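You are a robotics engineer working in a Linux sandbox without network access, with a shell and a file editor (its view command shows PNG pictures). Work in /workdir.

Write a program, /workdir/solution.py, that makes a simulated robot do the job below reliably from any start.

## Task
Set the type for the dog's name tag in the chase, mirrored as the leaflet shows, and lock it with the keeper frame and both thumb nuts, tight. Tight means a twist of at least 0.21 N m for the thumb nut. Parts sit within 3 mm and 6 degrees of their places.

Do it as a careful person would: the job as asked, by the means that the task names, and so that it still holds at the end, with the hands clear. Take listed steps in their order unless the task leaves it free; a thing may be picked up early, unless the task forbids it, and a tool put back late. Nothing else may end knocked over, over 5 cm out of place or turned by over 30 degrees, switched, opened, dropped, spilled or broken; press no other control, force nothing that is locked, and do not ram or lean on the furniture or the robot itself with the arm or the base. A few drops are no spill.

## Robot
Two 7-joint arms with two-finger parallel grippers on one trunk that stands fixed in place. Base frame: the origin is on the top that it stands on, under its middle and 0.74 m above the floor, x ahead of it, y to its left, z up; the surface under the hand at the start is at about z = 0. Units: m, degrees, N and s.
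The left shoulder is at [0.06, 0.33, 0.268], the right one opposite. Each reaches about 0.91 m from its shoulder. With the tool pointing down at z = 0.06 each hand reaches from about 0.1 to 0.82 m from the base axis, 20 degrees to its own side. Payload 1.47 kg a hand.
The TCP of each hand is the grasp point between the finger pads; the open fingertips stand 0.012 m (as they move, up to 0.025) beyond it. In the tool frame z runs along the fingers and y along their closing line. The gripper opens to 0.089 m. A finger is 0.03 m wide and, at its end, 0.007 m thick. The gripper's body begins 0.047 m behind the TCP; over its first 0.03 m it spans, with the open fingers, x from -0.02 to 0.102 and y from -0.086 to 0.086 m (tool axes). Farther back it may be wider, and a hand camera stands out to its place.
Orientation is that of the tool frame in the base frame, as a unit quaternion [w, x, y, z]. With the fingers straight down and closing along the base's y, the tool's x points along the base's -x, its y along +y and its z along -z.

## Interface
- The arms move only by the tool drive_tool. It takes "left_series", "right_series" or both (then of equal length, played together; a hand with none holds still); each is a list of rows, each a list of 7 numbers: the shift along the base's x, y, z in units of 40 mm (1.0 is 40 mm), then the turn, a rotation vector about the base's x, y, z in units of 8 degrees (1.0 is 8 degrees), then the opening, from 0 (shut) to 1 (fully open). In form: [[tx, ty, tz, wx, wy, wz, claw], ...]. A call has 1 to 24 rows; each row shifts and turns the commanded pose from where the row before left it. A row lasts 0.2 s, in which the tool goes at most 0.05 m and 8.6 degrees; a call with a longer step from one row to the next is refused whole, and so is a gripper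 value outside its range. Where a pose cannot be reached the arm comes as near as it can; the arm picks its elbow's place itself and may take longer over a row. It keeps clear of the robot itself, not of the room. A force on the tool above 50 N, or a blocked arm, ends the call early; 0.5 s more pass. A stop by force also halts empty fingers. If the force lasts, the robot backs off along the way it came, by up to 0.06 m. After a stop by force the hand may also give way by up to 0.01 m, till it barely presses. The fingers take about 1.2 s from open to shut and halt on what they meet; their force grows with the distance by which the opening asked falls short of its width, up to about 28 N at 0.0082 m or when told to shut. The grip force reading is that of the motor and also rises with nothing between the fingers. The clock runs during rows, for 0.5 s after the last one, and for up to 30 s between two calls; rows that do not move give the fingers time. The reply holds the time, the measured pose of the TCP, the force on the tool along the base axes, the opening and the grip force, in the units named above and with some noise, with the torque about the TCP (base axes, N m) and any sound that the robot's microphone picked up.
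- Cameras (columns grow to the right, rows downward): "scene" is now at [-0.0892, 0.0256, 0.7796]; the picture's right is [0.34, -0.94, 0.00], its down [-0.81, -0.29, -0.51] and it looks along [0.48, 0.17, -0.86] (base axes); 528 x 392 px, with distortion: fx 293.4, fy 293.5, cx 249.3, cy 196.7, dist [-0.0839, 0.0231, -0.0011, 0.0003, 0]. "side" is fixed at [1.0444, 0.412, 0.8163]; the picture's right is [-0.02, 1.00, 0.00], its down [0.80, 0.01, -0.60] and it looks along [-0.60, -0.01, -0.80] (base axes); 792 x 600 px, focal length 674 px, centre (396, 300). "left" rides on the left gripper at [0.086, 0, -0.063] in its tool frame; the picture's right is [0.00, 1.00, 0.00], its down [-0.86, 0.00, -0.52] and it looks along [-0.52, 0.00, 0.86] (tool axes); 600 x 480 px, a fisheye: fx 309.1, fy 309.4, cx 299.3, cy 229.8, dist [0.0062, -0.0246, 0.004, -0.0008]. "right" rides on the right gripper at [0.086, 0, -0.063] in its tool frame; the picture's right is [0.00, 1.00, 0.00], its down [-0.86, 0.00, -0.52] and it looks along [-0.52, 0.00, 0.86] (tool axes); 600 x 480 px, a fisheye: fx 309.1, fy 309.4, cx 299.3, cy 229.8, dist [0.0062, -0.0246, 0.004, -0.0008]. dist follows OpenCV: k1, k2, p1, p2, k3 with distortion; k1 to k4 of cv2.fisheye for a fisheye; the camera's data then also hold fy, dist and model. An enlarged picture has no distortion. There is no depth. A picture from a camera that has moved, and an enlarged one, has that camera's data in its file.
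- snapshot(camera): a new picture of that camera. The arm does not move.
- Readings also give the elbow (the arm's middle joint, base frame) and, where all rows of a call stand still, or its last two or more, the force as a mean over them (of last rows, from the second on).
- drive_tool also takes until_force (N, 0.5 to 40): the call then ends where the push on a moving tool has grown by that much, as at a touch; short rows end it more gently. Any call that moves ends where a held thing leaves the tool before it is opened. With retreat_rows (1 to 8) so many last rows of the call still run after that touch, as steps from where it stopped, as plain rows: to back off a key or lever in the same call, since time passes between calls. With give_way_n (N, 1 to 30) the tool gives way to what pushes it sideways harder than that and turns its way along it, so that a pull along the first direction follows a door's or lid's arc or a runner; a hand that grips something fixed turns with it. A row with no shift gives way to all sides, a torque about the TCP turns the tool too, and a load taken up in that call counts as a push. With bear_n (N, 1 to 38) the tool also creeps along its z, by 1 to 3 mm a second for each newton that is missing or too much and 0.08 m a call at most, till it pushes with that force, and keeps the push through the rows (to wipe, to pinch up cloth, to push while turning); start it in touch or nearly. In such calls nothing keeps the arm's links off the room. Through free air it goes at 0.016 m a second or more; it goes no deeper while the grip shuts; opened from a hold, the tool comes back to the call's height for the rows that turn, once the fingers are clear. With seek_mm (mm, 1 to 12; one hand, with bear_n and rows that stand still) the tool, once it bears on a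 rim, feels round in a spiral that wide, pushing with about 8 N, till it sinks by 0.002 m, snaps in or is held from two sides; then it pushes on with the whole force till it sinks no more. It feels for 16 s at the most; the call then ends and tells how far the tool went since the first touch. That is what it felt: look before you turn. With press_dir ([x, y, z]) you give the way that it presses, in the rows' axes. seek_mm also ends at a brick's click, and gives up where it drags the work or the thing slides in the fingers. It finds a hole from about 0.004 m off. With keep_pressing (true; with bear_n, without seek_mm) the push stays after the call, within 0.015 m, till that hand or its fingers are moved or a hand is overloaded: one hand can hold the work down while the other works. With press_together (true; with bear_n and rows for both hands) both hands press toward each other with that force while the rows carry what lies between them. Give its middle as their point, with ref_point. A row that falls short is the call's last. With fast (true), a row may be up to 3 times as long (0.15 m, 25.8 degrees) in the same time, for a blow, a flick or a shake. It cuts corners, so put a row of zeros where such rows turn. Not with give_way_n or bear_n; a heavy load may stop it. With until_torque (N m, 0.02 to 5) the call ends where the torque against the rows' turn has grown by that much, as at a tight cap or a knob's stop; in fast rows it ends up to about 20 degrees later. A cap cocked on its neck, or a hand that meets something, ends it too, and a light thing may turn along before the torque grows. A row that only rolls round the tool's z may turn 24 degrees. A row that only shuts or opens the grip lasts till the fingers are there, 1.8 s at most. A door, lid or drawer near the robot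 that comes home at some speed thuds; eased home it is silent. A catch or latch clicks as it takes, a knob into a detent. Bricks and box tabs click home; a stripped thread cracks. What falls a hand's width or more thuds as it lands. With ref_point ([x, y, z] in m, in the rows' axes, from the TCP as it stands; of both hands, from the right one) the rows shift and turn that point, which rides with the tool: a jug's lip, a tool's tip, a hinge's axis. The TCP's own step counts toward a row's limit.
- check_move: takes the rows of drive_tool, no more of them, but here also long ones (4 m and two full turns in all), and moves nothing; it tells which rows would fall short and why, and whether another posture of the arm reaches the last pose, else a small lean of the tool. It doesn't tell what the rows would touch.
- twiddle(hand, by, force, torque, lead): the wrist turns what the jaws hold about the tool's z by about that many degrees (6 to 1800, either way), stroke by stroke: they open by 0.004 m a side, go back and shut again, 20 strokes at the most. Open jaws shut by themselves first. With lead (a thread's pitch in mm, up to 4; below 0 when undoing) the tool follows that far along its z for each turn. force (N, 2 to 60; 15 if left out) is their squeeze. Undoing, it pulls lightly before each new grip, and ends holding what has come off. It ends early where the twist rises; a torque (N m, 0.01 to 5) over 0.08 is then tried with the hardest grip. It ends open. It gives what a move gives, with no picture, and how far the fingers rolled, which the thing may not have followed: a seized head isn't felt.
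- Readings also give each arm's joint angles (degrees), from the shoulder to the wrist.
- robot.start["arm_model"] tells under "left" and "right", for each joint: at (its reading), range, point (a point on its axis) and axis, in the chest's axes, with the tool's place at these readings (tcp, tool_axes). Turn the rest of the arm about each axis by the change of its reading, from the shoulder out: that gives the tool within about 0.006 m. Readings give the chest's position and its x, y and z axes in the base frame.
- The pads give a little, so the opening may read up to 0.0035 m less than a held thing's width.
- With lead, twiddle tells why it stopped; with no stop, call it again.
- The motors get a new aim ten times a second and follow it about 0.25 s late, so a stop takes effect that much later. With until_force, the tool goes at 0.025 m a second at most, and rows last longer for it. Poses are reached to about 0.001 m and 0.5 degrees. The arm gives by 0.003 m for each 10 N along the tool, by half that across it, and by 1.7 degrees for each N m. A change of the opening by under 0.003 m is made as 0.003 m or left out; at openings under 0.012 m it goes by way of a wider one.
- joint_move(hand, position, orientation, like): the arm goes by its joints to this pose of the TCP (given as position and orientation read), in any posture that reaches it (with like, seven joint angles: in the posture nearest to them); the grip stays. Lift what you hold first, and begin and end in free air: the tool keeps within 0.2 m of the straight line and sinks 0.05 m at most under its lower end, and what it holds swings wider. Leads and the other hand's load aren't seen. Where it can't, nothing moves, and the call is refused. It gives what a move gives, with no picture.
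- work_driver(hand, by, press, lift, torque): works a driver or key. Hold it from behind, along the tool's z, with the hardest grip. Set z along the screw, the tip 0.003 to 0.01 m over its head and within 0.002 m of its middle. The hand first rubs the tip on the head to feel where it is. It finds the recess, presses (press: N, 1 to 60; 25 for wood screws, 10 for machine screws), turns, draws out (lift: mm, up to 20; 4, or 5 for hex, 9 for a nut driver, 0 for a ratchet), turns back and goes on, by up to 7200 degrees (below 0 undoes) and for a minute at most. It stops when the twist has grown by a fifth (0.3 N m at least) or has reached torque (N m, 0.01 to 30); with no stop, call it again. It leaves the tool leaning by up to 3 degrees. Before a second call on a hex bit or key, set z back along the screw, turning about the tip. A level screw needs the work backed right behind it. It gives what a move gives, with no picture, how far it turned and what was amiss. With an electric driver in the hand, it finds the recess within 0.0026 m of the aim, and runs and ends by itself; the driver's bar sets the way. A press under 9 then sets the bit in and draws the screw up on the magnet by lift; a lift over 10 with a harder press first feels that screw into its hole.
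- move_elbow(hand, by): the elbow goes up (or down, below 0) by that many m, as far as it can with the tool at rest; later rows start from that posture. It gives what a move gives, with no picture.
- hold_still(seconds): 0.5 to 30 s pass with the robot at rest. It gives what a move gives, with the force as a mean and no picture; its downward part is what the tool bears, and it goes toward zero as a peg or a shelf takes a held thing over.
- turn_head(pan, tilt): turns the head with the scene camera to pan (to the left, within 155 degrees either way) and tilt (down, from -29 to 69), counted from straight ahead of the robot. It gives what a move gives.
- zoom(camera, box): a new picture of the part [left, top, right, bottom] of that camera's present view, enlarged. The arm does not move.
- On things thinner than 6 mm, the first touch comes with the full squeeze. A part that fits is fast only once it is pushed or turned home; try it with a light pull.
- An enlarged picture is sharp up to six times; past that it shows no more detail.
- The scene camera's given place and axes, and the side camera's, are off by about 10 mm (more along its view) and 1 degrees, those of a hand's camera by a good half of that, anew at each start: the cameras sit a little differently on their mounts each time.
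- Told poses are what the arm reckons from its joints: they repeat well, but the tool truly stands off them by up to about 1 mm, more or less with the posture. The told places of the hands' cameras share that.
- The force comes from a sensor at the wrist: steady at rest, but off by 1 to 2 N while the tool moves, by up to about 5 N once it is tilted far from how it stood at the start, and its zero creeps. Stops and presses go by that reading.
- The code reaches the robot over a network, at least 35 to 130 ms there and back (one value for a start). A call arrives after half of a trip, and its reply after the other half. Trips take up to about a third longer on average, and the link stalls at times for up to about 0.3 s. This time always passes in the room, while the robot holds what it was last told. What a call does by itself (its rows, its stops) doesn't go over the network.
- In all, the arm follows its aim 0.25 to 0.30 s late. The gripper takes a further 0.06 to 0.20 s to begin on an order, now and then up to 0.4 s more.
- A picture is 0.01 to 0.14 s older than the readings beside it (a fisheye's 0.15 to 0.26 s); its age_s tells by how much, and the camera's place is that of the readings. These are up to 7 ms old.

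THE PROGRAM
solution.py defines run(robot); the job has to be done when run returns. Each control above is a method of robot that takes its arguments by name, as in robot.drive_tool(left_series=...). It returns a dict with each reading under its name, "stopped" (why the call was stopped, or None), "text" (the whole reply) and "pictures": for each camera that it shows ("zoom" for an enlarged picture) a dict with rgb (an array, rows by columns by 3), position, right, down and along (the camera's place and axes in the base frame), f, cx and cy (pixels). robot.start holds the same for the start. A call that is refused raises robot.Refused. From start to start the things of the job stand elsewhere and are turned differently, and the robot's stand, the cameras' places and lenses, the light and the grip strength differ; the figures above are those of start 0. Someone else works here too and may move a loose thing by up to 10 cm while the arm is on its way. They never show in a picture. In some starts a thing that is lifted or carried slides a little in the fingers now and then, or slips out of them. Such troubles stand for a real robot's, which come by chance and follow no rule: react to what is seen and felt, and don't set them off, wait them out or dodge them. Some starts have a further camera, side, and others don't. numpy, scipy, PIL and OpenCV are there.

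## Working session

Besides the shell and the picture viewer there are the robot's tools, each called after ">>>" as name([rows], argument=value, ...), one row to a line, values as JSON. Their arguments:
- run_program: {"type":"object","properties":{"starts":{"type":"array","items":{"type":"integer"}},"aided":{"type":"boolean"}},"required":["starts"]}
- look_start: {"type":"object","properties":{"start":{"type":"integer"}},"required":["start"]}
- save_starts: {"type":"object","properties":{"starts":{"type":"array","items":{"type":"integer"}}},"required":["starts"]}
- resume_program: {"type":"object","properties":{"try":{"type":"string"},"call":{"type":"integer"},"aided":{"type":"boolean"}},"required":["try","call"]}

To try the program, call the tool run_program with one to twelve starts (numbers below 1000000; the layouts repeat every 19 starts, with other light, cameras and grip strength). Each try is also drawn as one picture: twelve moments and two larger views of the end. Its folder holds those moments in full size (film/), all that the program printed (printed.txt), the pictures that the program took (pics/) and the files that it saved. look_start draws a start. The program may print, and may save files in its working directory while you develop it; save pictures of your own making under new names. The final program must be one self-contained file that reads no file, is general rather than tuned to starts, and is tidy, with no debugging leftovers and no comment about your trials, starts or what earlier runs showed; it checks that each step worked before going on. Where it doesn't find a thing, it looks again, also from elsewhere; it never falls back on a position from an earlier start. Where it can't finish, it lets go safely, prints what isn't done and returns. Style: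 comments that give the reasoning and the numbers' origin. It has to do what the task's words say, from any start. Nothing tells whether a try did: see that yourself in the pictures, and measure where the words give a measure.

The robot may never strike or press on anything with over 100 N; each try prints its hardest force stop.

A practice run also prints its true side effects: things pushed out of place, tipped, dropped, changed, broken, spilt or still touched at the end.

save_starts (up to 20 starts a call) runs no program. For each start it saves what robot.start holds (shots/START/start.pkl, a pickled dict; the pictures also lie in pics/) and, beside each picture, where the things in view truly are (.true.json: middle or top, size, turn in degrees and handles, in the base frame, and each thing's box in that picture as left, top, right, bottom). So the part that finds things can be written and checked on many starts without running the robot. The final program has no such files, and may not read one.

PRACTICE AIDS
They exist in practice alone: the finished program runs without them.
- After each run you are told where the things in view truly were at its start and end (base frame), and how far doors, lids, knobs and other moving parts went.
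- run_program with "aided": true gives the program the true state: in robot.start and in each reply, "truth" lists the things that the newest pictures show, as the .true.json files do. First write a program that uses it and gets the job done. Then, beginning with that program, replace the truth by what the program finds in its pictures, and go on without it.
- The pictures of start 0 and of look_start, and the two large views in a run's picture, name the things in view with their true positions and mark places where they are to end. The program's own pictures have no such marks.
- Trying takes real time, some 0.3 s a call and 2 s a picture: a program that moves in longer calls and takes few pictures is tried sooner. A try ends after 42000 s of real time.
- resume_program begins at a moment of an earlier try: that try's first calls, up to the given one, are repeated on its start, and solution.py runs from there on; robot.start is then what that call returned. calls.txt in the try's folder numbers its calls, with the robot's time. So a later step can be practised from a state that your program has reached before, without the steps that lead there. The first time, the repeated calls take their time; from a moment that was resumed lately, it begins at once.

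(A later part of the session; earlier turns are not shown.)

```bash
cd /workdir && cat src/d_plan.py
```

```text
# ---------------------------------------------------------------- keeping clear

FINGER_HALF = 15.6
RISE = 62.0        # a load lifted this far passes 14 mm over the set type, the tallest part
TRAVEL_FLOOR = 54.0


class Solid:
    """The convex hull of some points."""

    def __init__(self, points):
        self.planes = np.unique(ConvexHull(points).equations.round(5), axis=0)

    def grown(self, margin):
        solid = copy(self)
        solid.planes = self.planes - [0, 0, 0, margin]
        return solid

    def distance(self, points):
        return (points @ self.planes[:, :3].T + self.planes[:, 3]).max(1)

    def entry(self, eye, rays, margin=0.0):
        """After how many of its lengths each ray from the eye enters; infinite if never."""
        normals = self.planes[:, :3].T
        slope = rays @ normals + 1e-9
        cut = (margin - eye @ normals - self.planes[:, 3]) / slope
        enters, leaves = np.where(slope < 0, cut, 0).max(-1), np.where(slope > 0, cut, np.inf).min(-1)
        return np.where(enters < leaves, enters, np.inf)

    def hides(self, eye, points):
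        return self.entry(eye, points - eye, 1.0) < 1


def box(pose, half_x, half_y, low, high):
    return Solid(apply(pose, grid([-half_x, half_x], [-half_y, half_y], [low, high])))


def post(x, y, radius, low, high, lean=0.0):
    rings = [circle(radius * 1.02, z, 16, dx)[:, :3] for z, dx in ((low, 0), (high, lean))]
    return Solid(np.vstack(rings) + [x, y, 0])


def easel(leaflet, margin):
    half = 210 + margin
    outline = (-margin, 0), (134 - margin, 265 + margin), (193 + margin, 265 + margin), (193 + margin, 0)
    return Solid(apply(leaflet, [(x, y, z) for x in (-half, half) for y, z in outline]))


def part_solid(part):
    if part.name == 'nut':
        return Solid(apply(part.pose, np.vstack([circle(14.3, z, 16)[:, :3] for z in (0, NUT_HEIGHT)])))
    return Solid(corners_of(part.name, part.pose))


# The head's mast as the hand cameras show it: foot, neck, plate, flange and leaning pole.
MAST = [post(0, 0, 48, 0, 45), post(0, 0, 36, 0, 100), box(shift(), 70, 26, 88, 118),
        post(-82, 0, 31, 88, 126), post(0, 0, 16, 118, 720, lean=-160)]


def balls(points, radius):
    return np.c_[points, np.full(len(points), radius)]


# Gripper body, camera with its bracket, and the wrist behind them, in the tool frame.
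HAND_BALLS = np.vstack([
    balls(grid([0], [-24, 0, 24], [-80, -110]), 38), balls(grid([0], [0], [-140, -170, -200, -230, -260]), 46),
    balls(grid([88], [0], [-65]), 25), balls(grid([72], [0], [-88]), 12), balls(grid([55], [0], [-108]), 12)])


def finger_balls(opening):
    """Both fingers with their links, in the tool frame."""
    y, tip = opening / 2, tip_reach(opening)
    one = np.vstack([
        balls(grid(np.linspace(-12.1, 12.1, 5), [y + 3.5], tip - np.array([3.5, 10, 20, 32])), 3.5),
        balls(grid([-5, 5], [y + 8], tip - np.array([12, 22, 32])), 4.5),
        balls(grid([-6, 6], [y + 14], [tip - 48]), 11), balls(grid([0], [y / 2 + 48], [tip - 72]), 17)])
    return np.vstack([one, one * [1, -1, 1, 1]])


def finger_solids(tool, opening):
    ways = np.vstack([np.eye(3), -np.eye(3)])[:, None]
    return [Solid(apply(tool, (one[:, :3] + one[:, 3:] * ways).reshape(-1, 3)))
            for one in np.split(finger_balls(opening), 2)]


def load_balls(name, pose):
    """Points along a part's edges."""
    x, y, z = size_of(name)
    return balls(apply(pose, grid(np.linspace(-x / 2, x / 2, int(x / 15) + 2), [-y / 2, 0, y / 2], [0, z])), 0)


def carried(pose, spheres):
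    return np.c_[apply(pose, spheres[:, :3]), spheres[:, 3]]


def arm_balls(points, axes):
    """Upper arm and forearm for the joint places that Kinematics.forward gives. The upper
    arm's housing stands 120 mm off toward the robot's middle, the elbow's 130 mm away."""
    shoulder, elbow, wrist = points[0], points[3], points[4]
    inward = -np.sign(shoulder[1]) * axes[1]
    bend = wrist + axes[4] * ((elbow - wrist) @ axes[4])
    return balls(np.vstack([
        np.linspace(shoulder, elbow, 6), np.linspace(bend, wrist, 7), wrist + np.outer([-50, 50], inward),
        np.linspace(shoulder, (shoulder + points[2]) / 2, 4) + 68 * inward,
        np.linspace(elbow, 0.7 * bend + 0.3 * wrist, 3) - 78 * inward]), 53)


def gap_to(solids, spheres):
    return min([(s.distance(spheres[:, :3]) - spheres[:, 3]).min() for s in solids], default=np.inf)


def gap_between(a, b):
    return (np.linalg.norm(a[:, None, :3] - b[None, :, :3], axis=2) - a[:, 3:] - b[:, 3]).min()


def approach(tool, rise=RISE):
    """The way to a pose: from a hover along the tool's axis, and the last 10 mm as straight
    down as the fingers' plane allows. A tool that leans far comes down so all the way."""
    up = [0, 0, 1] - tool[2, 1] * tool[:3, 1]
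    above = shift(*10 * up / up[2]) @ tool
    way = tool[:3, 2] if tool[2, 2] < -0.7 else up
    return shift(*(rise - 10) * way / way[2]) @ above, above, tool


class Room:
    """The tall things that the arms have to keep clear of, and the ways round them."""

    def __init__(self, hands):
        self.furniture, self.parked, self.other_arm = [], {}, {}
        self.bases = []
        for hand in hands:
            x, y, _ = hand.kinematics.shoulder  # over its flange and column, with plugs at the back
            self.bases += [post(x, y, 64, 0, 14), post(x, y, 49, 0, 300), box(shift(x - 75, y), 40, 28, 12, 55)]
            # Parked high and close in, an arm hides little from the head's camera.
            self.parked[hand] = hand.kinematics.solve(level(x, y, 0, -20 * np.sign(y)) @ shift(270, 0, 600) @ DOWN)
        for hand, other in zip(hands, hands[::-1]):
            tool, points, axes = other.kinematics.forward(self.parked[other])
            self.other_arm[hand] = np.vstack([arm_balls(points, axes), carried(tool, HAND_BALLS),
                                              carried(tool, finger_balls(FULL_OPENING))])

    def furnish(self, chase, leaflet, margin):
        """The easel, with a margin for how well it is known, and the walls: the chase is
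        screwed down 555 mm from the one behind it and 815 mm from the one on its left."""
        self.furniture = [easel(leaflet, margin), box(chase @ shift(y=545 + 500), 2000, 500, -800, 2000),
                          box(chase @ shift(x=-805 - 500), 500, 2000, -800, 2000)]

    def tall(self):
        """The tall things, with the gap that fingers must leave to them."""
        return [solid.grown(5.5) for solid in MAST + self.bases + self.furniture]

    def gaps(self, hand, joints, extra):
        """For an arm in a posture, the least gap to anything tall and the height over all that
        is low; extra holds the balls of the fingers and the load."""
        tool, points, axes = hand.kinematics.forward(joints)
        grip, arm = carried(tool, np.vstack([HAND_BALLS, extra])), arm_balls(points, axes)
        whole = np.vstack([grip, arm])
        tall = min(gap_to(self.bases, grip), gap_between(grip, arm[:6]), gap_to(MAST + self.furniture, whole),
                   gap_between(whole, self.other_arm[hand]))
        return np.array([tall, (grip[:, 2] - grip[:, 3]).min() - TRAVEL_FLOOR])

    def gap(self, hand, joints, extra):
        return self.gaps(hand, joints, extra)[0]

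    def access(self, hand, tool, fingers, load, solids, rise=RISE):
        """What it costs to take the fingers and their load to a pose and back among some
        low solids; infinite if it can't be done. Tight gaps and a stretched arm cost."""
        hover, above, _ = approach(tool, rise)
        grip = np.vstack([HAND_BALLS, fingers])
        way = [tool, *np.linspace(above, hover, 6)]
        low = gap_to(solids, np.vstack([carried(pose, grip) for pose in way]))
        if apart(hover, tool) > 10:  # a leaning hand takes its load sideways, past all but what it lay on
            others = [solid for solid in solids if gap_to([solid], carried(tool, load)) > 2]
            low = min(low, gap_to(others, np.vstack([carried(pose, load) for pose in way[1:]])))
        on_table = carried(tool, HAND_BALLS)
        if low < 1.2 or (on_table[:, 2] - on_table[:, 3]).min() < 8:
            return np.inf
        ends = [hand.kinematics.solve(pose) for pose in (tool, hover)]
        if ends[0] is None or ends[1] is None or abs(ends[0][6] - ends[1][6]) > 90:
            return np.inf
        tall = min(self.gap(hand, ends[1], load), *(self.gap(hand, q, fingers) for q in np.linspace(*ends, 4)))
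        if tall < 6:
            return np.inf
        return (3 * max(8 - low, 0) + 1.5 * max(25 - tall, 0) + max(55 - ends[0][3], 0)
                + max(abs(ends[0][6]) - 155, 0))

    def route(self, hand, goal, extra, room):
        """Postures that lead to goal by straight joint moves, or None. They keep so much
        room to what is tall and 12 mm to what is low, or what their ends have."""
        start = hand.joints

        def gaps(joints):
            return self.gaps(hand, joints, extra)

        def free(a, b):
            need = np.min([[room, 12], gaps(a) - 1.5, gaps(b) - 1.5], 0)
            count = int(np.abs((b - a) * [2, 2, 2, 2, 1, 1, 0.5]).max() / 5) + 3
            return all((gaps(q) >= need).all() for q in np.linspace(a, b, count)[1:-1])

        def length(*path):
            return np.abs(np.diff(path, axis=0) * [1, 1, 1, 1, 0.5, 0.5, 0.3]).sum()

        if free(start, goal):
            return [goal]
        vias = []
        x, y, _ = hand.kinematics.shoulder
        for radius, z in product((200, 270, 350, 450, 560), (130, 220, 330, 450)):
            upright = hand.kinematics.solve(level(x + radius, y, z) @ DOWN)
            if upright is not None:
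                for first, last in product((start[0], (start[0] + goal[0]) / 2, goal[0], self.parked[hand][0]),
                                           (start[6], (start[6] + goal[6]) / 2, goal[6])):
                    vias.append(np.r_[first, upright[1:6], last])
        vias = sorted((q for q in vias if (gaps(q) > [room + 3, 15]).all()), key=lambda q: length(start, q, goal))
        near_start, near_goal = [], []
        for via in vias:
            leaves, arrives = free(start, via), free(via, goal)
            if leaves and arrives:
                return [via, goal]
            near_start += [via] * leaves
            near_goal += [via] * arrives
        for a, b in sorted(product(near_start, near_goal), key=lambda ab: length(start, *ab, goal))[:80]:
            if free(a, b):
                return [a, b, goal]
        return None


def hops(kinematics, start, goal):
    """Split a joint move so that each piece stays well within what joint_move allows
    (200 mm off the straight line, 50 mm under its lower end)."""
    path = np.array([kinematics.forward(q)[0][:3, 3] for q in np.linspace(start, goal, 9)])
    off_line = np.linalg.norm(path - np.linspace(path[0], path[-1], 9), axis=1).max()
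    if off_line < 130 and path[:, 2].min() > min(path[0, 2], path[-1, 2]) - 30 and abs(goal - start)[4] < 70:
        return [goal]
    middle = (start + goal) / 2
    return hops(kinematics, start, middle) + hops(kinematics, middle, goal)


# ---------------------------------------------------------------- grasps

SPARE = 11  # fingers opened this much wider than a part pass a block's foot by 3 mm


class Grasp:
    """A way to hold a part: the tool's pose in the part's frame, the width between the
    pads, and the pose in which it can leave the part on the table, at the origin."""

    def __init__(self, name, tool, width, cost, spare=SPARE, rest=np.eye(4)):
        self.name, self.tool, self.width, self.cost, self.rest = name, tool, width, cost, rest
        self.opening = width + spare
        self.fingers = np.vstack([finger_balls(width), finger_balls(self.opening)])
        self.load = load_balls(name, inverse(tool))


def standing_grasp(name, heading, lean=0.0, offset=0.0):
    """heading: where the camera is, in the part's frame. lean: about the closing line,
    above 0 with the camera up. offset: of the fingers along the heading."""
    if name in GLYPHS:
        # The fingertips stay 4 mm over the foot, and so over the chase.
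        width, low = (BODY_DEPTH if heading % 180 == 0 else WIDTH[name] - 0.4), FOOT_HEIGHT + 4
    else:
        width, low = (NUT_WIDTH, 3.0) if name == 'nut' else (KEEPER_WIDTH, 2.0)
    tool = (turn(z=heading) @ shift(offset) @ DOWN @ turn(y=lean)
            @ shift(np.clip(lean / 4, -8, 8), 0, 6 - tip_reach(width)))
    lowest = (carried(tool, finger_balls(width))[:, 2] - 3.5).min()
    return Grasp(name, shift(z=low - lowest) @ tool, width, abs(lean) * 0.5 + abs(offset) * 0.3)


def symmetries(name):
    """The turns that leave a part looking the same."""
    return {'nut': range(0, 360, 20), 'keeper': (0, 180), 'bone': (0, 180)}.get(name, (0,))


def fetching_grasps(name):
    """Every grasp that will do for moving a part to a handier spot."""
    leans = 0, 15, -15, 25, -25, 35, -33, 45
    if name in GLYPHS:
        return [standing_grasp(name, *key) for key in product((0, 90, 180, 270), leans, (0, -7, 7))]
    if name == 'nut':
        return [standing_grasp(name, 0, *key) for key in product(leans, (0, -7, 7))]
    return [standing_grasp(name, 0, *key) for key in product((0, 15, -15, 25, 35), (0, -25, -50, -75, 25, 50, 75))]


def setting_grasps(name):
    """Upright grasps with which a part can go into its place. The fingers are wider than
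    a block and sink into its sides, so they must not overhang the block set before it:
    they end 1.5 mm short of that face and overhang the free side instead."""
    if name in ROW[1:]:
        offset = FINGER_HALF + 1.5 - WIDTH[name] / 2
        return [standing_grasp(name, 0, 0, offset), standing_grasp(name, 180, 0, -offset)]
    return [standing_grasp(name, 0)]
```

```bash
cd /workdir && cat src/e_bench.py
```

```text
# ---------------------------------------------------------------- the bench

def square(centre, half):
    return grid([-half, 0, half], [-half, 0, half], [0, BLOCK_HEIGHT]) + [*centre, 0]


TILES = grid(range(-60, 1000, 240), range(-720, 721, 240), [0])[:, :2]  # all that the arms reach
TILE_HALF = 145  # neighbouring tiles overlap by more than a block's size
SURE = 0.87  # a glyph seen from afar or half hidden can match a wrong one by up to 0.86


class Head:
    """The scene camera. Its pan axis stands 160 mm behind the mast's foot."""

    def __init__(self, robot):
        self.robot, self.aim, self.whole = robot, None, None

    @staticmethod
    def aim_for(spot):
        """Pan and tilt, in coarse steps so that one turn serves several tiles. The robot
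        may stand with its back to a wall, so the head turns by 35 degrees at most."""
        x, y = spot[0] + 160, spot[1]
        return 35 * int(np.clip(round(np.degrees(np.arctan2(y, x)) / 35), -1, 1)), 69 if np.hypot(x, y) < 550 else 50

    def face(self, spot):
        if self.aim != self.aim_for(spot):
            self.aim = self.aim_for(spot)
            self.robot.turn_head(pan=self.aim[0], tilt=self.aim[1])
            self.whole = View(self.robot.snapshot(camera='scene')['pictures']['scene'])
        return self.whole

    def look(self, points):
        return View(self.robot.zoom(camera='scene', box=self.whole.box_round(points, 2))['pictures']['zoom'])


def merged(parts):
    """Drop each sighting that an earlier one in the list already accounts for, being on
    the same spot or of the same part. There are two nuts, and they may lie side by side."""
    def same(a, b):
        if a.name == b.name:
            return a.name != 'nut' or apart(a.pose, b.pose) < max(a.error, b.error)
        return apart(a.pose, b.pose) < 18

    kept = []
    for part in parts:
        if not any(same(part, old) for old in kept):
            kept.append(part)
    return kept


class Bench:
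    """What is known of the table: the chase, the loose parts and those in their places."""

    def __init__(self, robot, hands, room):
        self.hands, self.room, self.head = hands, room, Head(robot)
        self.chase, self.leaflet, self.lost, self.head_error = None, None, None, np.eye(4)
        self.loose, self.seated, self.overviews, self.rest = [], [], [], []
        self.dim = []  # where a standing part could not be made out from above it

    def named(self, name):
        return [part for part in self.loose if part.name == name]

    def placed(self):
        return [Part(part.name, self.chase @ part.pose) for part in self.seated]

    def fixtures(self):
        """The chase as the slot's floor, sides and ends, its screw tabs and studs, and the keeper's rest."""
        chase, end, side = self.chase, (HALF_LENGTH - SLOT_LENGTH / 2) / 2, (35 - SLOT_WIDTH / 2) / 2
        low = -2 * CHASE_HEIGHT  # under the table's top
        solids = [box(chase, HALF_LENGTH, 35, low, -SLOT_DEPTH), box(chase, 130, 12, low, -14)]
        for way in (-1, 1):
            solids += [box(chase @ shift(y=way * (35 - side)), HALF_LENGTH, side, low, 0),
                       box(chase @ shift(way * (HALF_LENGTH - end)), end, 35, low, 0),
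                       box(chase @ shift(way * STUD_X), 2.2, 2.2, 0, STUD_HEIGHT - 2)]
        return solids + self.rest

    def solids(self, but=None):
        """The low things that fingers might meet."""
        return self.fixtures() + [part_solid(part) for part in self.loose + self.placed() if part is not but]

    def over_chase(self, points):
        return (np.abs(apply(inverse(self.chase), points)[..., :2]) < [130, 35]).all(-1)

    def is_in_way(self, part):
        """Whether a fallen part lies on the chase or the type, if only with one end."""
        return not part.is_standing and self.over_chase(load_balls(part.name, part.pose)[:, :3]).any()

    def lose(self, name, pose, part=None):
        """Note that a part has to be looked for, beginning at a pose, unless it has been
        seen elsewhere meanwhile."""
        self.loose = [other for other in self.loose if other is not part]
        if sum(other.name == name for other in self.loose + self.seated) <= (name == 'nut'):
            self.lost = Part(name, pose)

    def is_plain(self, part):
        """Whether a part stands upright where its hover can be expected to show it."""
        return part.is_standing and all(apart(part.pose, pose) > 25 for pose in self.dim)

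    def miss(self, name, pose, part=None):
        """Note that a part was not made out at a pose, and give the trouble to raise."""
        self.lose(name, pose, part)
        self.dim.append(pose)
        return Trouble(f'the {name} is not seen clearly where it was')

    def is_bare(self, name, pose):
        """Whether a part put there would have plain table all round it, and room for a hand."""
        x, y, _ = np.array(size_of(name)) / 2 + 25
        points = apply(pose, grid(np.linspace(-x, x, int(x / 5) + 1), np.linspace(-y, y, 9), [0]))
        return (gap_to(self.solids(), balls(points + [0, 0, 3], 0)) > 0 and self.is_plain(Part(name, pose))
                and gap_to(self.room.bases, balls(pose[None, :3, 3], 90)) > 0
                and any(share_in(view, view.masks['table'], points) > 0.98 for view in self.overviews))

    def look(self, hand, points=None, screens=()):
        """A hand's picture that knows what stands in its way."""
        view = hand.look(points)
        view.screens = [*finger_solids(hand.pose, hand.opening), *screens]
        return view

    def close_look(self, hand, name, pose, margin=4):
        """A picture of a part, which all other things may hide."""
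        middle = (pose @ centre_of(name))[None, :3, 3]
        others = [solid for solid in self.solids() if solid.distance(middle)[0] > 0]
        return self.look(hand, None if name == 'keeper' else corners_of(name, pose, margin), others)

    def tiles(self, camera, spots, half):
        """Enlarged pictures of those squares in which a camera sees some table."""
        if camera is not self.head:
            whole = camera.look()
            self.overviews.append(whole)
        for spot in spots:
            whole = self.head.face(spot) if camera is self.head else whole
            points = grid(np.linspace(-half, half, 9), np.linspace(-half, half, 9), [0]) + [*spot, 0]
            if share_in(whole, whole.masks['table'], points) > 0.15:
                yield camera.look(square(spot, half)), spot

    def find_fixtures(self):
        """The chase and the leaflet's easel behind it, by the head or else by a parked hand."""
        spots = sorted(TILES, key=lambda spot: np.hypot(spot[0] - 400, spot[1]))
        found = (find_chase(view, spot, 250)
                 for camera in (self.head, *self.hands) for view, spot in self.tiles(camera, spots, 250))
        self.chase = next((pose for pose in found if pose is not None), None)
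        if self.chase is None:
            raise Trouble('the chase was not found')
        # The leaflet faces whoever works at the chase's front.
        views = chain((self.head.face(apply(self.chase, [0, y, 0])) for y in (200, 500, -300)),
                      (hand.look() for hand in self.hands))
        found = (find_leaflet([view], self.chase @ shift(0, 200, -CHASE_HEIGHT), 400, 45) for view in views)
        self.leaflet = next((pose for pose in found if pose is not None), None)
        if self.leaflet is None:
            raise Trouble('the leaflet was not found, so the arms cannot keep clear of it')
        self.room.furnish(self.chase, self.leaflet, 45)

    def fix_chase(self, hand):
        """Find the chase from a hand above it. The head is off by up to 40 mm, and by much
        the same all over the table, so this also corrects what the head sees."""
        found = find_chase(hand.look(), self.chase[:2, 3], 200)
        if found is None:
            raise Trouble('the hand does not see the chase')
        found = self.measure_chase(found, [self.chase_view(hand)], reaches=(6, 4, 2, 1, 0.6))
        self.head_error, self.chase = shift(*(self.chase - found)[:2, 3]), found
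        self.leaflet = inverse(self.head_error) @ self.leaflet
        self.room.furnish(self.chase, self.leaflet, 28)

    def fix_leaflet(self):
        """Parts may lie close by the easel, so it is fitted to the hands' overviews."""
        found = find_leaflet(self.overviews, self.leaflet, 30, 3)
        if found is not None:
            self.leaflet = found
            self.room.furnish(self.chase, self.leaflet, 10)

    def believable(self, view, part):
        """False for the leaflet's drawings, the screws in the arms' feet and all on the chase."""
        spot = part.pose[None, :3, 3]
        return not (self.over_chase(spot)[0] or gap_to(self.room.bases, balls(spot, 6)) < 0
                    or easel(self.leaflet, 0).hides(view.pose[:3, 3], spot)[0])

    def sightings(self, camera, near):
        """Yields what a camera finds, tile by tile, beginning near a pose if one is given."""
        order = Head.aim_for if near is None else lambda spot: np.hypot(*(spot - near[:2, 3]))
        for view, spot in self.tiles(camera, sorted(TILES, key=order), TILE_HALF):
            whole = self.head.whole if camera is self.head else self.overviews[-1]
            parts = scan(view, spot, TILE_HALF) + list(find_keeper(whole, spot, 260))
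            if camera is self.head:
                parts = [Part(p.name, inverse(self.head_error) @ p.pose, p.score - 0.05, 45) for p in parts]
            yield [part for part in parts if self.believable(view, part)]

    def take_in(self, view, spot, but=None):
        """Note the standing parts that a hand's picture shows round a spot, and give them."""
        found = [p for p in (*scan(view, spot, 140), *find_keeper(view, spot, 260))
                 if self.believable(view, p) and p.name != but]
        found.sort(key=lambda p: -p.score)
        self.loose = merged([p for p in found if p.score > SURE] + self.loose + found)
        return [p for p in found if p in self.loose]

    def look_round(self, hand, part):
        """From a hover, find a part and its neighbours afresh: any may have been moved.
        Gives the close picture of the part."""
        self.loose.remove(part)
        same = [p for p in self.take_in(self.look(hand), part.pose[:2, 3]) if p.name == part.name]
        if not same:
            raise self.miss(part.name, part.pose)
        seen = min(same, key=lambda p: apart(p.pose, part.pose))
        self.loose[self.loose.index(seen)], part.error = part, seen.error
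        turns = [seen.pose @ turn(z=angle) for angle in symmetries(part.name)]
        pose = min(turns, key=lambda p: abs(wrap(yaw_of(p) - yaw_of(part.pose))))
        view = self.close_look(hand, part.name, pose)
        if part.name == 'keeper':
            part.pose, share = refine('keeper', pose, [view], [3, 3, 3, 0, 0, 2], [3, 1.5, 0.7])
        else:
            part.pose, share = pinpoint(part.name, pose, view, 2.5)
        if share < 0.5:
            raise self.miss(part.name, part.pose, part)
        return view

    def known_solids(self, name):
        """All known things, and those of them that may show a part's colour."""
        fixed, parts = self.fixtures() + MAST + self.room.bases + [easel(self.leaflet, 0)], self.loose + self.placed()
        alike = [part_solid(part) for part in parts if 'keeper' not in (name, part.name)]
        return fixed + [part_solid(part) for part in parts], alike + (fixed if name == 'nut' else fixed[-1:])

    def note_rest(self):
        """The keeper's rest, two bars and a spine, is an obstacle that stays behind."""
        for keeper in self.named('keeper'):
            self.rest = [box(keeper.pose @ shift(x), half_x, half_y, -REST_HEIGHT, 0)
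                         for x, half_x, half_y in ((-82, 8, 34), (82, 8, 34), (0, 82, 10))]

    def chase_view(self, hand, *load):
        return self.look(hand, None, [part_solid(part) for part in (*self.loose, *self.placed(), *load)])

    @staticmethod
    def measure_chase(guess, views, along=0.0, reaches=(2.5, 1.2, 0.6)):
        """The chase as a hand sees it from where it is, truest at x = along. The arm's
        reckoning is off by up to 1 mm, differently in each posture, so this is done anew for
        each part. The fit may tilt, as the camera's own tilt is known to 0.3 degrees only."""
        pose, share = refine('chase', guess, views, [5, 5, 0.7, 0.3, 0.3, 2], reaches)
        if share < 0.6:
            raise Trouble('the chase is not seen clearly')
        return level(*apply(pose, [along, 0, 0]), yaw_of(pose)) @ shift(-along)
```

```bash
cd /workdir && cat src/e_fallen.py
```

```text
# ---------------------------------------------------------------- fallen parts
# A part that slips out of the fingers may end on any face, on the chase or leaning on
# something. Its pose is found by comparing its outline with three pictures taken round it.

COLOURS = {'nut': 'grey', 'keeper': 'blue'}  # the blocks are of brass
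SAMPLES = 48  # rays a side
RANDOM = np.random.default_rng(0)  # for the search among poses


def pieces_of(name):
    """A part as convex solids in its own frame."""
    x, y, z = size_of(name)
    if name in GLYPHS:
        return [box(shift(), x / 2, y / 2, 0, 10), box(shift(), x / 2, BODY_DEPTH / 2, 0, BODY_HEIGHT + 0.8)]
    if name == 'nut':
        return [post(0, 0, 13.6, BOSS_HEIGHT, z), post(0, 0, 7, 0, BOSS_HEIGHT)]
    return [box(shift(), x / 2, y / 2, 0, z)]


def centre_of(name):
    return shift(z=size_of(name)[2] / 2)


class Clues:
    """What one picture says about a fallen part along the rays to some points: 1 where it has
    the part's colour, -1 where it has not, and little where a known thing would look the same."""

    def __init__(self, name, view, points, bench):
        self.name, self.eye = name, view.pose[:3, 3]
        solids, alike = bench.known_solids(name)
        self.rays = points - self.eye
        colour = view.masks[COLOURS.get(name, 'brass')]
        size = int(1.35 * max(size_of(name)) * view.scale(points.mean(0)))
        wide = cv2.morphologyEx(colour, cv2.MORPH_OPEN, np.ones((size, size)), borderValue=0)  # floor, wall, paper
        pixels = view.project(points)
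        own, dark, wide = (view.sample(pixels.reshape(-1, SAMPLES, 2), mask).ravel()
                           for mask in (colour * (1 - view.masks['leather']), view.masks['dark'],
                                        cv2.dilate(wide, np.ones((7, 7)))))
        self.free = self.first(solids + view.screens, -0.5)
        telling = (self.first(alike, 2.5) >= self.free) & (wide < 0.5)
        self.plain = (own * np.where(telling, 1, 0.1) - (1 - own)) * view.shows(pixels)
        self.dark = (np.clip(2 * dark + own, 0, 2) - 1) * view.shows(pixels) * np.where(telling, 1, 0.1)

    def first(self, solids, margin):
        return np.min([np.full(len(self.rays), np.inf), *(s.entry(self.eye, self.rays, margin) for s in solids)], 0)

    def agreement(self, poses, pieces):
        """For each pose, the sum of the clues that the part would cover, and their number.
        A block's top and a nut's bore are dark. The keeper's window tells nothing, and nor
        does the polished nut where it mirrors the table."""
        eye, rays = (self.eye - poses[:, None, :3, 3]) @ poses[:, :3, :3], self.rays @ poses[:, :3, :3]
        depth = np.min([piece.entry(eye, rays) for piece in pieces], 0)
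        covered = depth < self.free
        x, y, z = np.moveaxis(eye + np.where(covered, depth, 0)[..., None] * rays, 2, 0)
        if self.name in GLYPHS:
            clues = np.where(z > BODY_HEIGHT, self.dark, self.plain)
        elif self.name == 'nut':
            flat = (np.abs(z[..., None] - [0, BOSS_HEIGHT, NUT_HEIGHT]) < 0.01).any(-1)
            radius = np.hypot(x, y) + 1e-9
            normal = np.where(flat[..., None], [0, 0, 1], np.dstack([x / radius, y / radius, 0 * z]))
            mirrored = rays - 2 * (rays * normal).sum(-1, keepdims=True) * normal
            upward = (mirrored * poses[:, None, 2, :3]).sum(-1) > 0
            steel = np.where(upward, self.plain, 0.3 * np.maximum(self.plain, 0))
            clues = np.where(radius < 3.3, 3 * self.dark, steel)
        else:
            clues = np.where((np.abs(x) < 68) & (np.abs(y) < 11), 0, self.plain)
        return (clues * covered).sum(1), (np.abs(clues) * covered).sum(1)


def on_table(chase, points):
    """The table's edges are 335 mm before the chase, 525 behind it and 690 to its left."""
    x, y, _ = apply(inverse(chase), points).T
    return (x > -675) & (y > -320) & (y < 510)


def suspects(name, views, spot, bench):
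    """Places within 200 mm of a spot, likeliest first, where all pictures show the part's colour.
    Only on or against the chase can a part's middle be over 21 mm high."""
    ticks, heights = np.linspace(-200, 200, 2 * SAMPLES), np.arange(6, 60, 7)
    points = grid(ticks + spot[0], ticks + spot[1], heights)
    points = points.reshape(len(ticks), len(ticks), -1, 3).transpose(2, 0, 1, 3).reshape(-1, 3)
    clues = [Clues(name, view, points, bench) for view in views]
    votes = np.array([np.where(c.free < 1, 0, np.maximum(c.plain, np.minimum(c.dark, 0))) for c in clues]).round()
    possible = (points[:, 2] < 21) & on_table(bench.chase, points)
    overhang = 100 * (name == 'keeper')
    possible |= (np.abs(apply(inverse(bench.chase), points)[:, :2]) < [135 + overhang, 55 + overhang]).all(1)
    # Table seen round a place speaks against it, but not for the keeper, which is mostly window.
    against, least, spread = (0, 0.02, 65) if name == 'keeper' else (-0.3, 0.05, max(size_of(name)) / 5)
    votes = np.where(possible & (votes.min(0) > -0.5), votes.mean(0), against).reshape(len(heights), len(ticks), -1)
    blur = spread / (ticks[1] - ticks[0])
    votes = gaussian_filter(votes, [0.7, blur, blur], mode=['reflect', 'constant', 'constant'])
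    for _ in range(3):
        best = votes.argmax()
        say('  votes', points[best], votes.flat[best])
        if votes.flat[best] < least:
            return
        yield points[best]
        votes[np.linalg.norm((points - points[best])[:, :2], axis=1).reshape(votes.shape) < 6 * spread] = -1


def bare_edges(name, pose, view):
    """Those of all a part's edges that a picture shows, whichever way the part lies."""
    if name == 'nut':
        model = np.vstack([EDGES[name], circle(13.2, BOSS_HEIGHT, 48), circle(6.7, 0, 32), circle(3.3, 0, 24)])
    elif name == 'keeper':
        model = np.vstack([EDGES[name], EDGES[name] - [0, 0, 7.2, 0, 0, 0]])
    else:
        corners = [((x * WIDTH[name] / 2, y * depth / 2, low), (x * WIDTH[name] / 2, y * depth / 2, high), count)
                   for x, y in product((-1, 1), repeat=2)
                   for depth, low, high, count in ((FOOT_DEPTH, 0, 10, 6), (BODY_DEPTH, 10, BODY_HEIGHT, 14))]
        model = np.vstack([WALLS[name], lines(*corners), EDGES[name][::3]])
    eye, points = apply(inverse(pose), view.pose[:3, 3]), apply(pose, model[:, :3])
    behind = np.any([piece.entry(eye, model[:, :3] - eye, -0.9) < 1 for piece in pieces_of(name)], 0)
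    return model[~behind & view.shows(view.project(points), 8) & view.sees(points)]


def match_edges(name, pose, views):
    """An outline leaves open which end is which, so the part's edges are fitted each way
    round. Gives the best pose and the share of its edges that the pictures show. Pictures
    from different sides disagree by up to 1 mm, so each is shifted before it is counted."""
    middle, fits = centre_of(name), []
    for flip, spin in product((0, 180), (0, 90, 180, 270) if name in GLYPHS else (0,)):
        fit = pose @ middle @ turn(x=flip) @ turn(z=spin) @ inverse(middle)
        for reaches in (3, 2), (1.5, 1):
            sightings = [(view, bare_edges(name, fit, view)) for view in views]
            sightings = [(view, model) for view, model in sightings if len(model) >= 10]
            if len(sightings) < 2:
                return pose, 0.0
            fit, _ = fit_edges(sightings, fit, [2, 2, 2, 6, 6, 6 * (name != 'nut')], reaches)
        fits.append((fit, np.mean([fit_edges([one], fit, [1, 1, 1, 0, 0, 0], (1, 0.6))[1] for one in sightings])))
    say('  ways', np.round([s for _, s in fits], 2))
    return max(fits, key=lambda fit: fit[1])


def on_its_foot(name, views, spot):
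    """The pose of a block that stands near a spot, on the table, in the slot or on the chase,
    or None. Only at the right height do pictures from different sides agree on its place."""
    best = 0.65, None
    for base, view in product((0, CHASE_HEIGHT - SLOT_DEPTH, CHASE_HEIGHT), views):
        score, _, face = read_glyph(view, level(*spot[:2], base + BLOCK_HEIGHT), [name])
        if score > SURE:
            pose = refine(name, face @ shift(z=-BLOCK_HEIGHT), views, [2, 2, 0, 0, 0, 3], [2, 1.2])[0]
            share = min(refine(name, pose, [other], [1, 1, 0, 0, 0, 0], [1, 0.6])[1] for other in views)
            best = max(best, (share, pose), key=lambda option: option[0])
    say('  on its foot', round(best[0], 2), best[1] is not None and P(best[1]))
    return best[1]


def hull_of(name):
    """The points on which a part may rest, from its middle."""
    if name == 'nut':
        points = np.vstack([circle(r, z, 16)[:, :3] for r, z in ((7, 0), (14, BOSS_HEIGHT), (14, NUT_HEIGHT))])
    else:
        points = corners_of(name, shift())
        points[1::2, 1] *= BODY_DEPTH / FOOT_DEPTH if name in GLYPHS else 1
    return points - centre_of(name)[:3, 3]


class Outline:
    """How well poses of a part's middle near a spot agree with some pictures."""

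    def __init__(self, name, views, spot, bench):
        self.name, self.spot, self.pieces, self.hull = name, spot, pieces_of(name), hull_of(name)
        self.axis = 0 if name == 'keeper' else 2  # the one that the part points along
        self.reach = 0.5 * np.linalg.norm(size_of(name)) + 14
        ticks, self.clues = np.linspace(-self.reach, self.reach, SAMPLES), []
        for view in views:
            across = np.linalg.svd((spot - view.pose[:3, 3])[None])[2][1:]
            self.clues.append(Clues(name, view, spot + grid(ticks, ticks, [0])[:, :2] @ across, bench))
        self.firm = [solid for solid in bench.fixtures() if solid.distance(spot[None])[0] < 2 * self.reach]
        # With nothing else to rest on, the part touches the table.
        self.highest = 1.5 if gap_to(bench.solids(), balls(spot[None], self.reach - 8)) > 0 else 60

    def settled(self, middles):
        lowest = (middles[..., 2, :3] @ self.hull.T).min(-1)
        middles[..., 2, 3] = np.clip(middles[..., 2, 3] + lowest, -1.5, self.highest) - lowest
        return middles

    def agreement(self, middles):
        chunks = np.array_split(middles @ inverse(centre_of(self.name)), len(middles) // 10 + 1)
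        return sum(np.hstack([c.agreement(chunk, self.pieces) for chunk in chunks]) for c in self.clues)

    def sunk(self, middles):
        """How far each pose sticks in the chase, beyond 2 mm for errors."""
        body = np.vstack([self.hull * scale for scale in ([1, 1, 1], [1, 1, 0.33], [0, 0, 1])])
        points = (body @ middles[:, :3, :3].transpose(0, 2, 1) + middles[:, None, :3, 3]).reshape(-1, 3)
        depths = np.max([np.zeros(len(points)), *(-2 - solid.distance(points) for solid in self.firm)], 0)
        return depths.reshape(len(middles), -1).max(1)

    def rate(self, middles):
        """Clues against a pose count double, as the polished chase mirrors a part's colour.
        Without a fine, poses would gain by hiding in the chase."""
        value, count = self.agreement(middles)
        return value - (count - value) / 2 - 40 * self.sunk(middles)

    def best_poses(self):
        """Of 2400 random poses, half of them nearly upright, the best for each of 26 ways that
        the part may point and the best of the rest are improved by ever smaller random steps,
        and thinned out to four unlike ones."""
        middles = shift(*self.spot) @ random_steps(2400, self.reach / 5, 0)
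        middles[:1200, :3, :3] = Rotation.random(1200, random_state=RANDOM).as_matrix()
        middles[1200:] = middles[1200:] @ [turn(z=0.3 * i) for i in range(1200)] @ random_steps(1200, 0, 15)
        middles = self.settled(middles)[np.argsort(-self.rate(middles))]
        ways = np.round(middles[:, :3, self.axis] / np.abs(middles[:, :3, self.axis]).max(1, keepdims=True))
        firsts = np.unique(ways + 0, axis=0, return_index=True)[1]
        middles = np.vstack([middles[firsts], np.delete(middles, firsts, 0)[:10]])
        for keep, size in ((36, 1), (30, 1), (22, 0.8), (18, 0.6), (14, 0.5), (12, 0.4), (8, 0.3), (6, 0.3), (6, 0.2),
                           (5, 0.2), (5, 0.15), (4, 0.1), (4, 0.1), (4, 0.06)):
            repeats = [any(self.alike(middle, other) for other in middles[:i]) for i, middle in enumerate(middles)]
            middles = middles[np.argsort(repeats, kind='stable')[:keep]]
            steps = random_steps(40 * keep, self.reach / 7 * size, 12 * size).reshape(keep, 40, 4, 4)
            trials = self.settled(middles[:, None] @ steps)
            trials[:, 0] = middles
            values = self.rate(trials.reshape(-1, 4, 4)).reshape(keep, 40)
            middles = trials[np.arange(keep), values.argmax(1)][np.argsort(-values.max(1))]
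        return middles

    def alike(self, a, b):
        return (np.linalg.norm((a - b)[:3, 3]) < self.reach / 12
                and abs(a[:3, self.axis] @ b[:3, self.axis]) > np.cos(np.radians(10)))


def random_steps(count, move, spin):
    """Small poses, each along some of the six axes."""
    steps = np.tile(np.eye(4), (count, 1, 1))
    sizes = RANDOM.normal(size=(count, 6)) * (RANDOM.random((count, 6)) < 0.6)
    steps[:, :3, 3] = sizes[:, :3] * move
    steps[:, :3, :3] = Rotation.from_rotvec(sizes[:, 3:] * spin, degrees=True).as_matrix()
    return steps


def locate(name, views, close_views, spot, bench):
    """The pose of a part near a spot, or None if it is not there."""
    standing = on_its_foot(name, close_views, spot) if name in GLYPHS else None
    if standing is not None:
        return standing
    outline, fits = Outline(name, views, spot, bench), []
    for middle in outline.best_poses():
        pose, share = match_edges(name, middle @ inverse(centre_of(name)), close_views)
        middles = (pose @ centre_of(name))[None]
        (value,), (count,) = outline.agreement(middles)
        # Right poses score 0.45 to 0.98 by the outline and as much by the edges (the keeper's
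        # 0.9), but are never poor in both.
        score = value / max(count, 200) - 0.1 * outline.sunk(middles)[0]
        say('  suspect', spot, middle[:3, 3], middle[:3, 2], middles[0, :3, 3], pose[:3, 2], round(value), round(score, 2), round(share, 2))
        if score > 0.3 and share > (0.65 if name == 'keeper' else 0.45) and score + share > 1.1:
            fits.append((score + share, pose))
    return max(fits, key=lambda fit: fit[0])[1] if fits else None


def rank(pose):
    """How many quarter turns a part is from upright."""
    return int(round(np.arccos(np.clip(pose[2, 2], -1, 1)) / (np.pi / 2)))


def face_pairs(name):
    """The opposite faces by which a part can be held: a frame midway between them with y
    across, their distance, their half sizes along x and z, and what the pads must miss."""
    if name == 'keeper':
        whole = [(shift(x, 0, KEEPER_HEIGHT / 2), KEEPER_WIDTH, (12, 4), []) for x in (0, -40, 40, -75, 75)]
        rails = [(shift(x, y, KEEPER_HEIGHT / 2), 13.2, (12, 4), []) for x in (0, -40, 40) for y in (-18.4, 18.4)]
        return whole + rails
    if name == 'nut':
        middle = (BOSS_HEIGHT + NUT_HEIGHT) / 2
        rim = [(level(0, 0, middle, yaw), NUT_WIDTH, (4, 4.5), []) for yaw in range(0, 180, 30)]
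        return rim + [(centre_of(name) @ turn(x=90), NUT_HEIGHT, (5, 5), [])]
    half = WIDTH[name] / 2
    return [(shift(z=(FOOT_HEIGHT + BODY_HEIGHT) / 2), BODY_DEPTH, (half, 12), pieces_of(name)[:1]),
            (shift(z=FOOT_HEIGHT / 2), FOOT_DEPTH, (half, FOOT_HEIGHT / 2), []),
            (level(0, 0, BODY_HEIGHT / 2, 90), WIDTH[name] - 0.4, (BODY_DEPTH / 2, BODY_HEIGHT / 2), []),
            (centre_of(name) @ turn(x=90), BLOCK_HEIGHT, (half - 2, 6), [])]


def fallen_grasps(name, pose, solids, spare=SPARE):
    """Grasps for a part in any pose, each with a face on which it can then lay the part down.
    The hand clears the table from 33 degrees with the camera down to 70 with it up, so one
    carry turns a part by a quarter at most. The pads go where they cover most of its faces."""
    spot, grasps = pose[None, :3, 3], []
    solids = [solid for solid in solids if solid.distance(spot)[0] < size_of(name)[0] / 2 + 80]
    spots = grid(range(-24, 25, 2), [0], np.arange(-6, 20, 1.5))  # of the fingertips
    for (frame, width, (half_x, half_z), avoid), side, quarter, lean in product(
            face_pairs(name), (0, 180), (0, 90, 180, 270), (-30, -22, -10, 0, 15, 30, 45, 60, 68)):
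        rest = turn(y=quarter) @ inverse(frame)
        rest = shift(z=-corners_of(name, rest)[:, 2].min()) @ rest
        aim = turn(y=-quarter) @ turn(z=side) @ DOWN @ turn(y=lean)
        slopes = (pose @ frame @ aim)[2]
        if (not -33 <= np.degrees(np.arctan2(slopes[0], -slopes[2])) <= 70 or abs(slopes[1]) > 0.6
                or name == 'keeper' and quarter):
            continue
        face = apply(inverse(aim), grid(np.linspace(-half_x, half_x, 9), [0], np.linspace(-half_z, half_z, 9)))
        x, _, z = (face[:, None] - spots).T
        cover = ((np.abs(x) < 14) & (z < -1.5) & (z > -30)).mean(1)
        tools = spots - [0, 0, tip_reach(width)]
        fingers = np.vstack([finger_balls(width), finger_balls(width + spare)])
        centres = apply(frame @ aim, (tools[:, None] + fingers[:, :3]).reshape(-1, 3))
        there = apply(pose, centres)
        gaps = [there[:, 2], apply(rest, centres)[:, 2], *(s.distance(centres) for s in avoid),
                *(s.distance(there) for s in solids)]
        gap = (np.min(gaps, 0).reshape(len(spots), -1) - fingers[:, 3]).min(1)
        costs = 80 * np.maximum(0.7 - cover, 0) - 3 * np.minimum(gap, 4) - cover
        costs[(gap <= 1.3) | (cover <= 0.25)] = np.inf
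        if costs.min() < np.inf:
            cost = costs.min() + 13 + 100 * rank(rest) + 0.1 * abs(lean) + 20 * (abs(slopes[1]) + (1 + slopes[2]) / 2)
            grasps.append(Grasp(name, frame @ aim @ shift(*tools[costs.argmin()]), width,
                                cost + 0.3 * abs(frame[0, 3]) + abs(frame[1, 3]), spare, rest))
    return grasps
```

```bash
cd /workdir && cp solution.py dev/final_v1.py && md5sum solution.py && grep -n -i -E "start [0-9]|run [0-9]|debug|pickle|open\(|truth" solution.py
```

```text
f0d6cb36b22597bffffc5b5cccdfb898  solution.py
2226:            if name == 'nut':  # it rests on the thread's start 7.5 mm above its place
```

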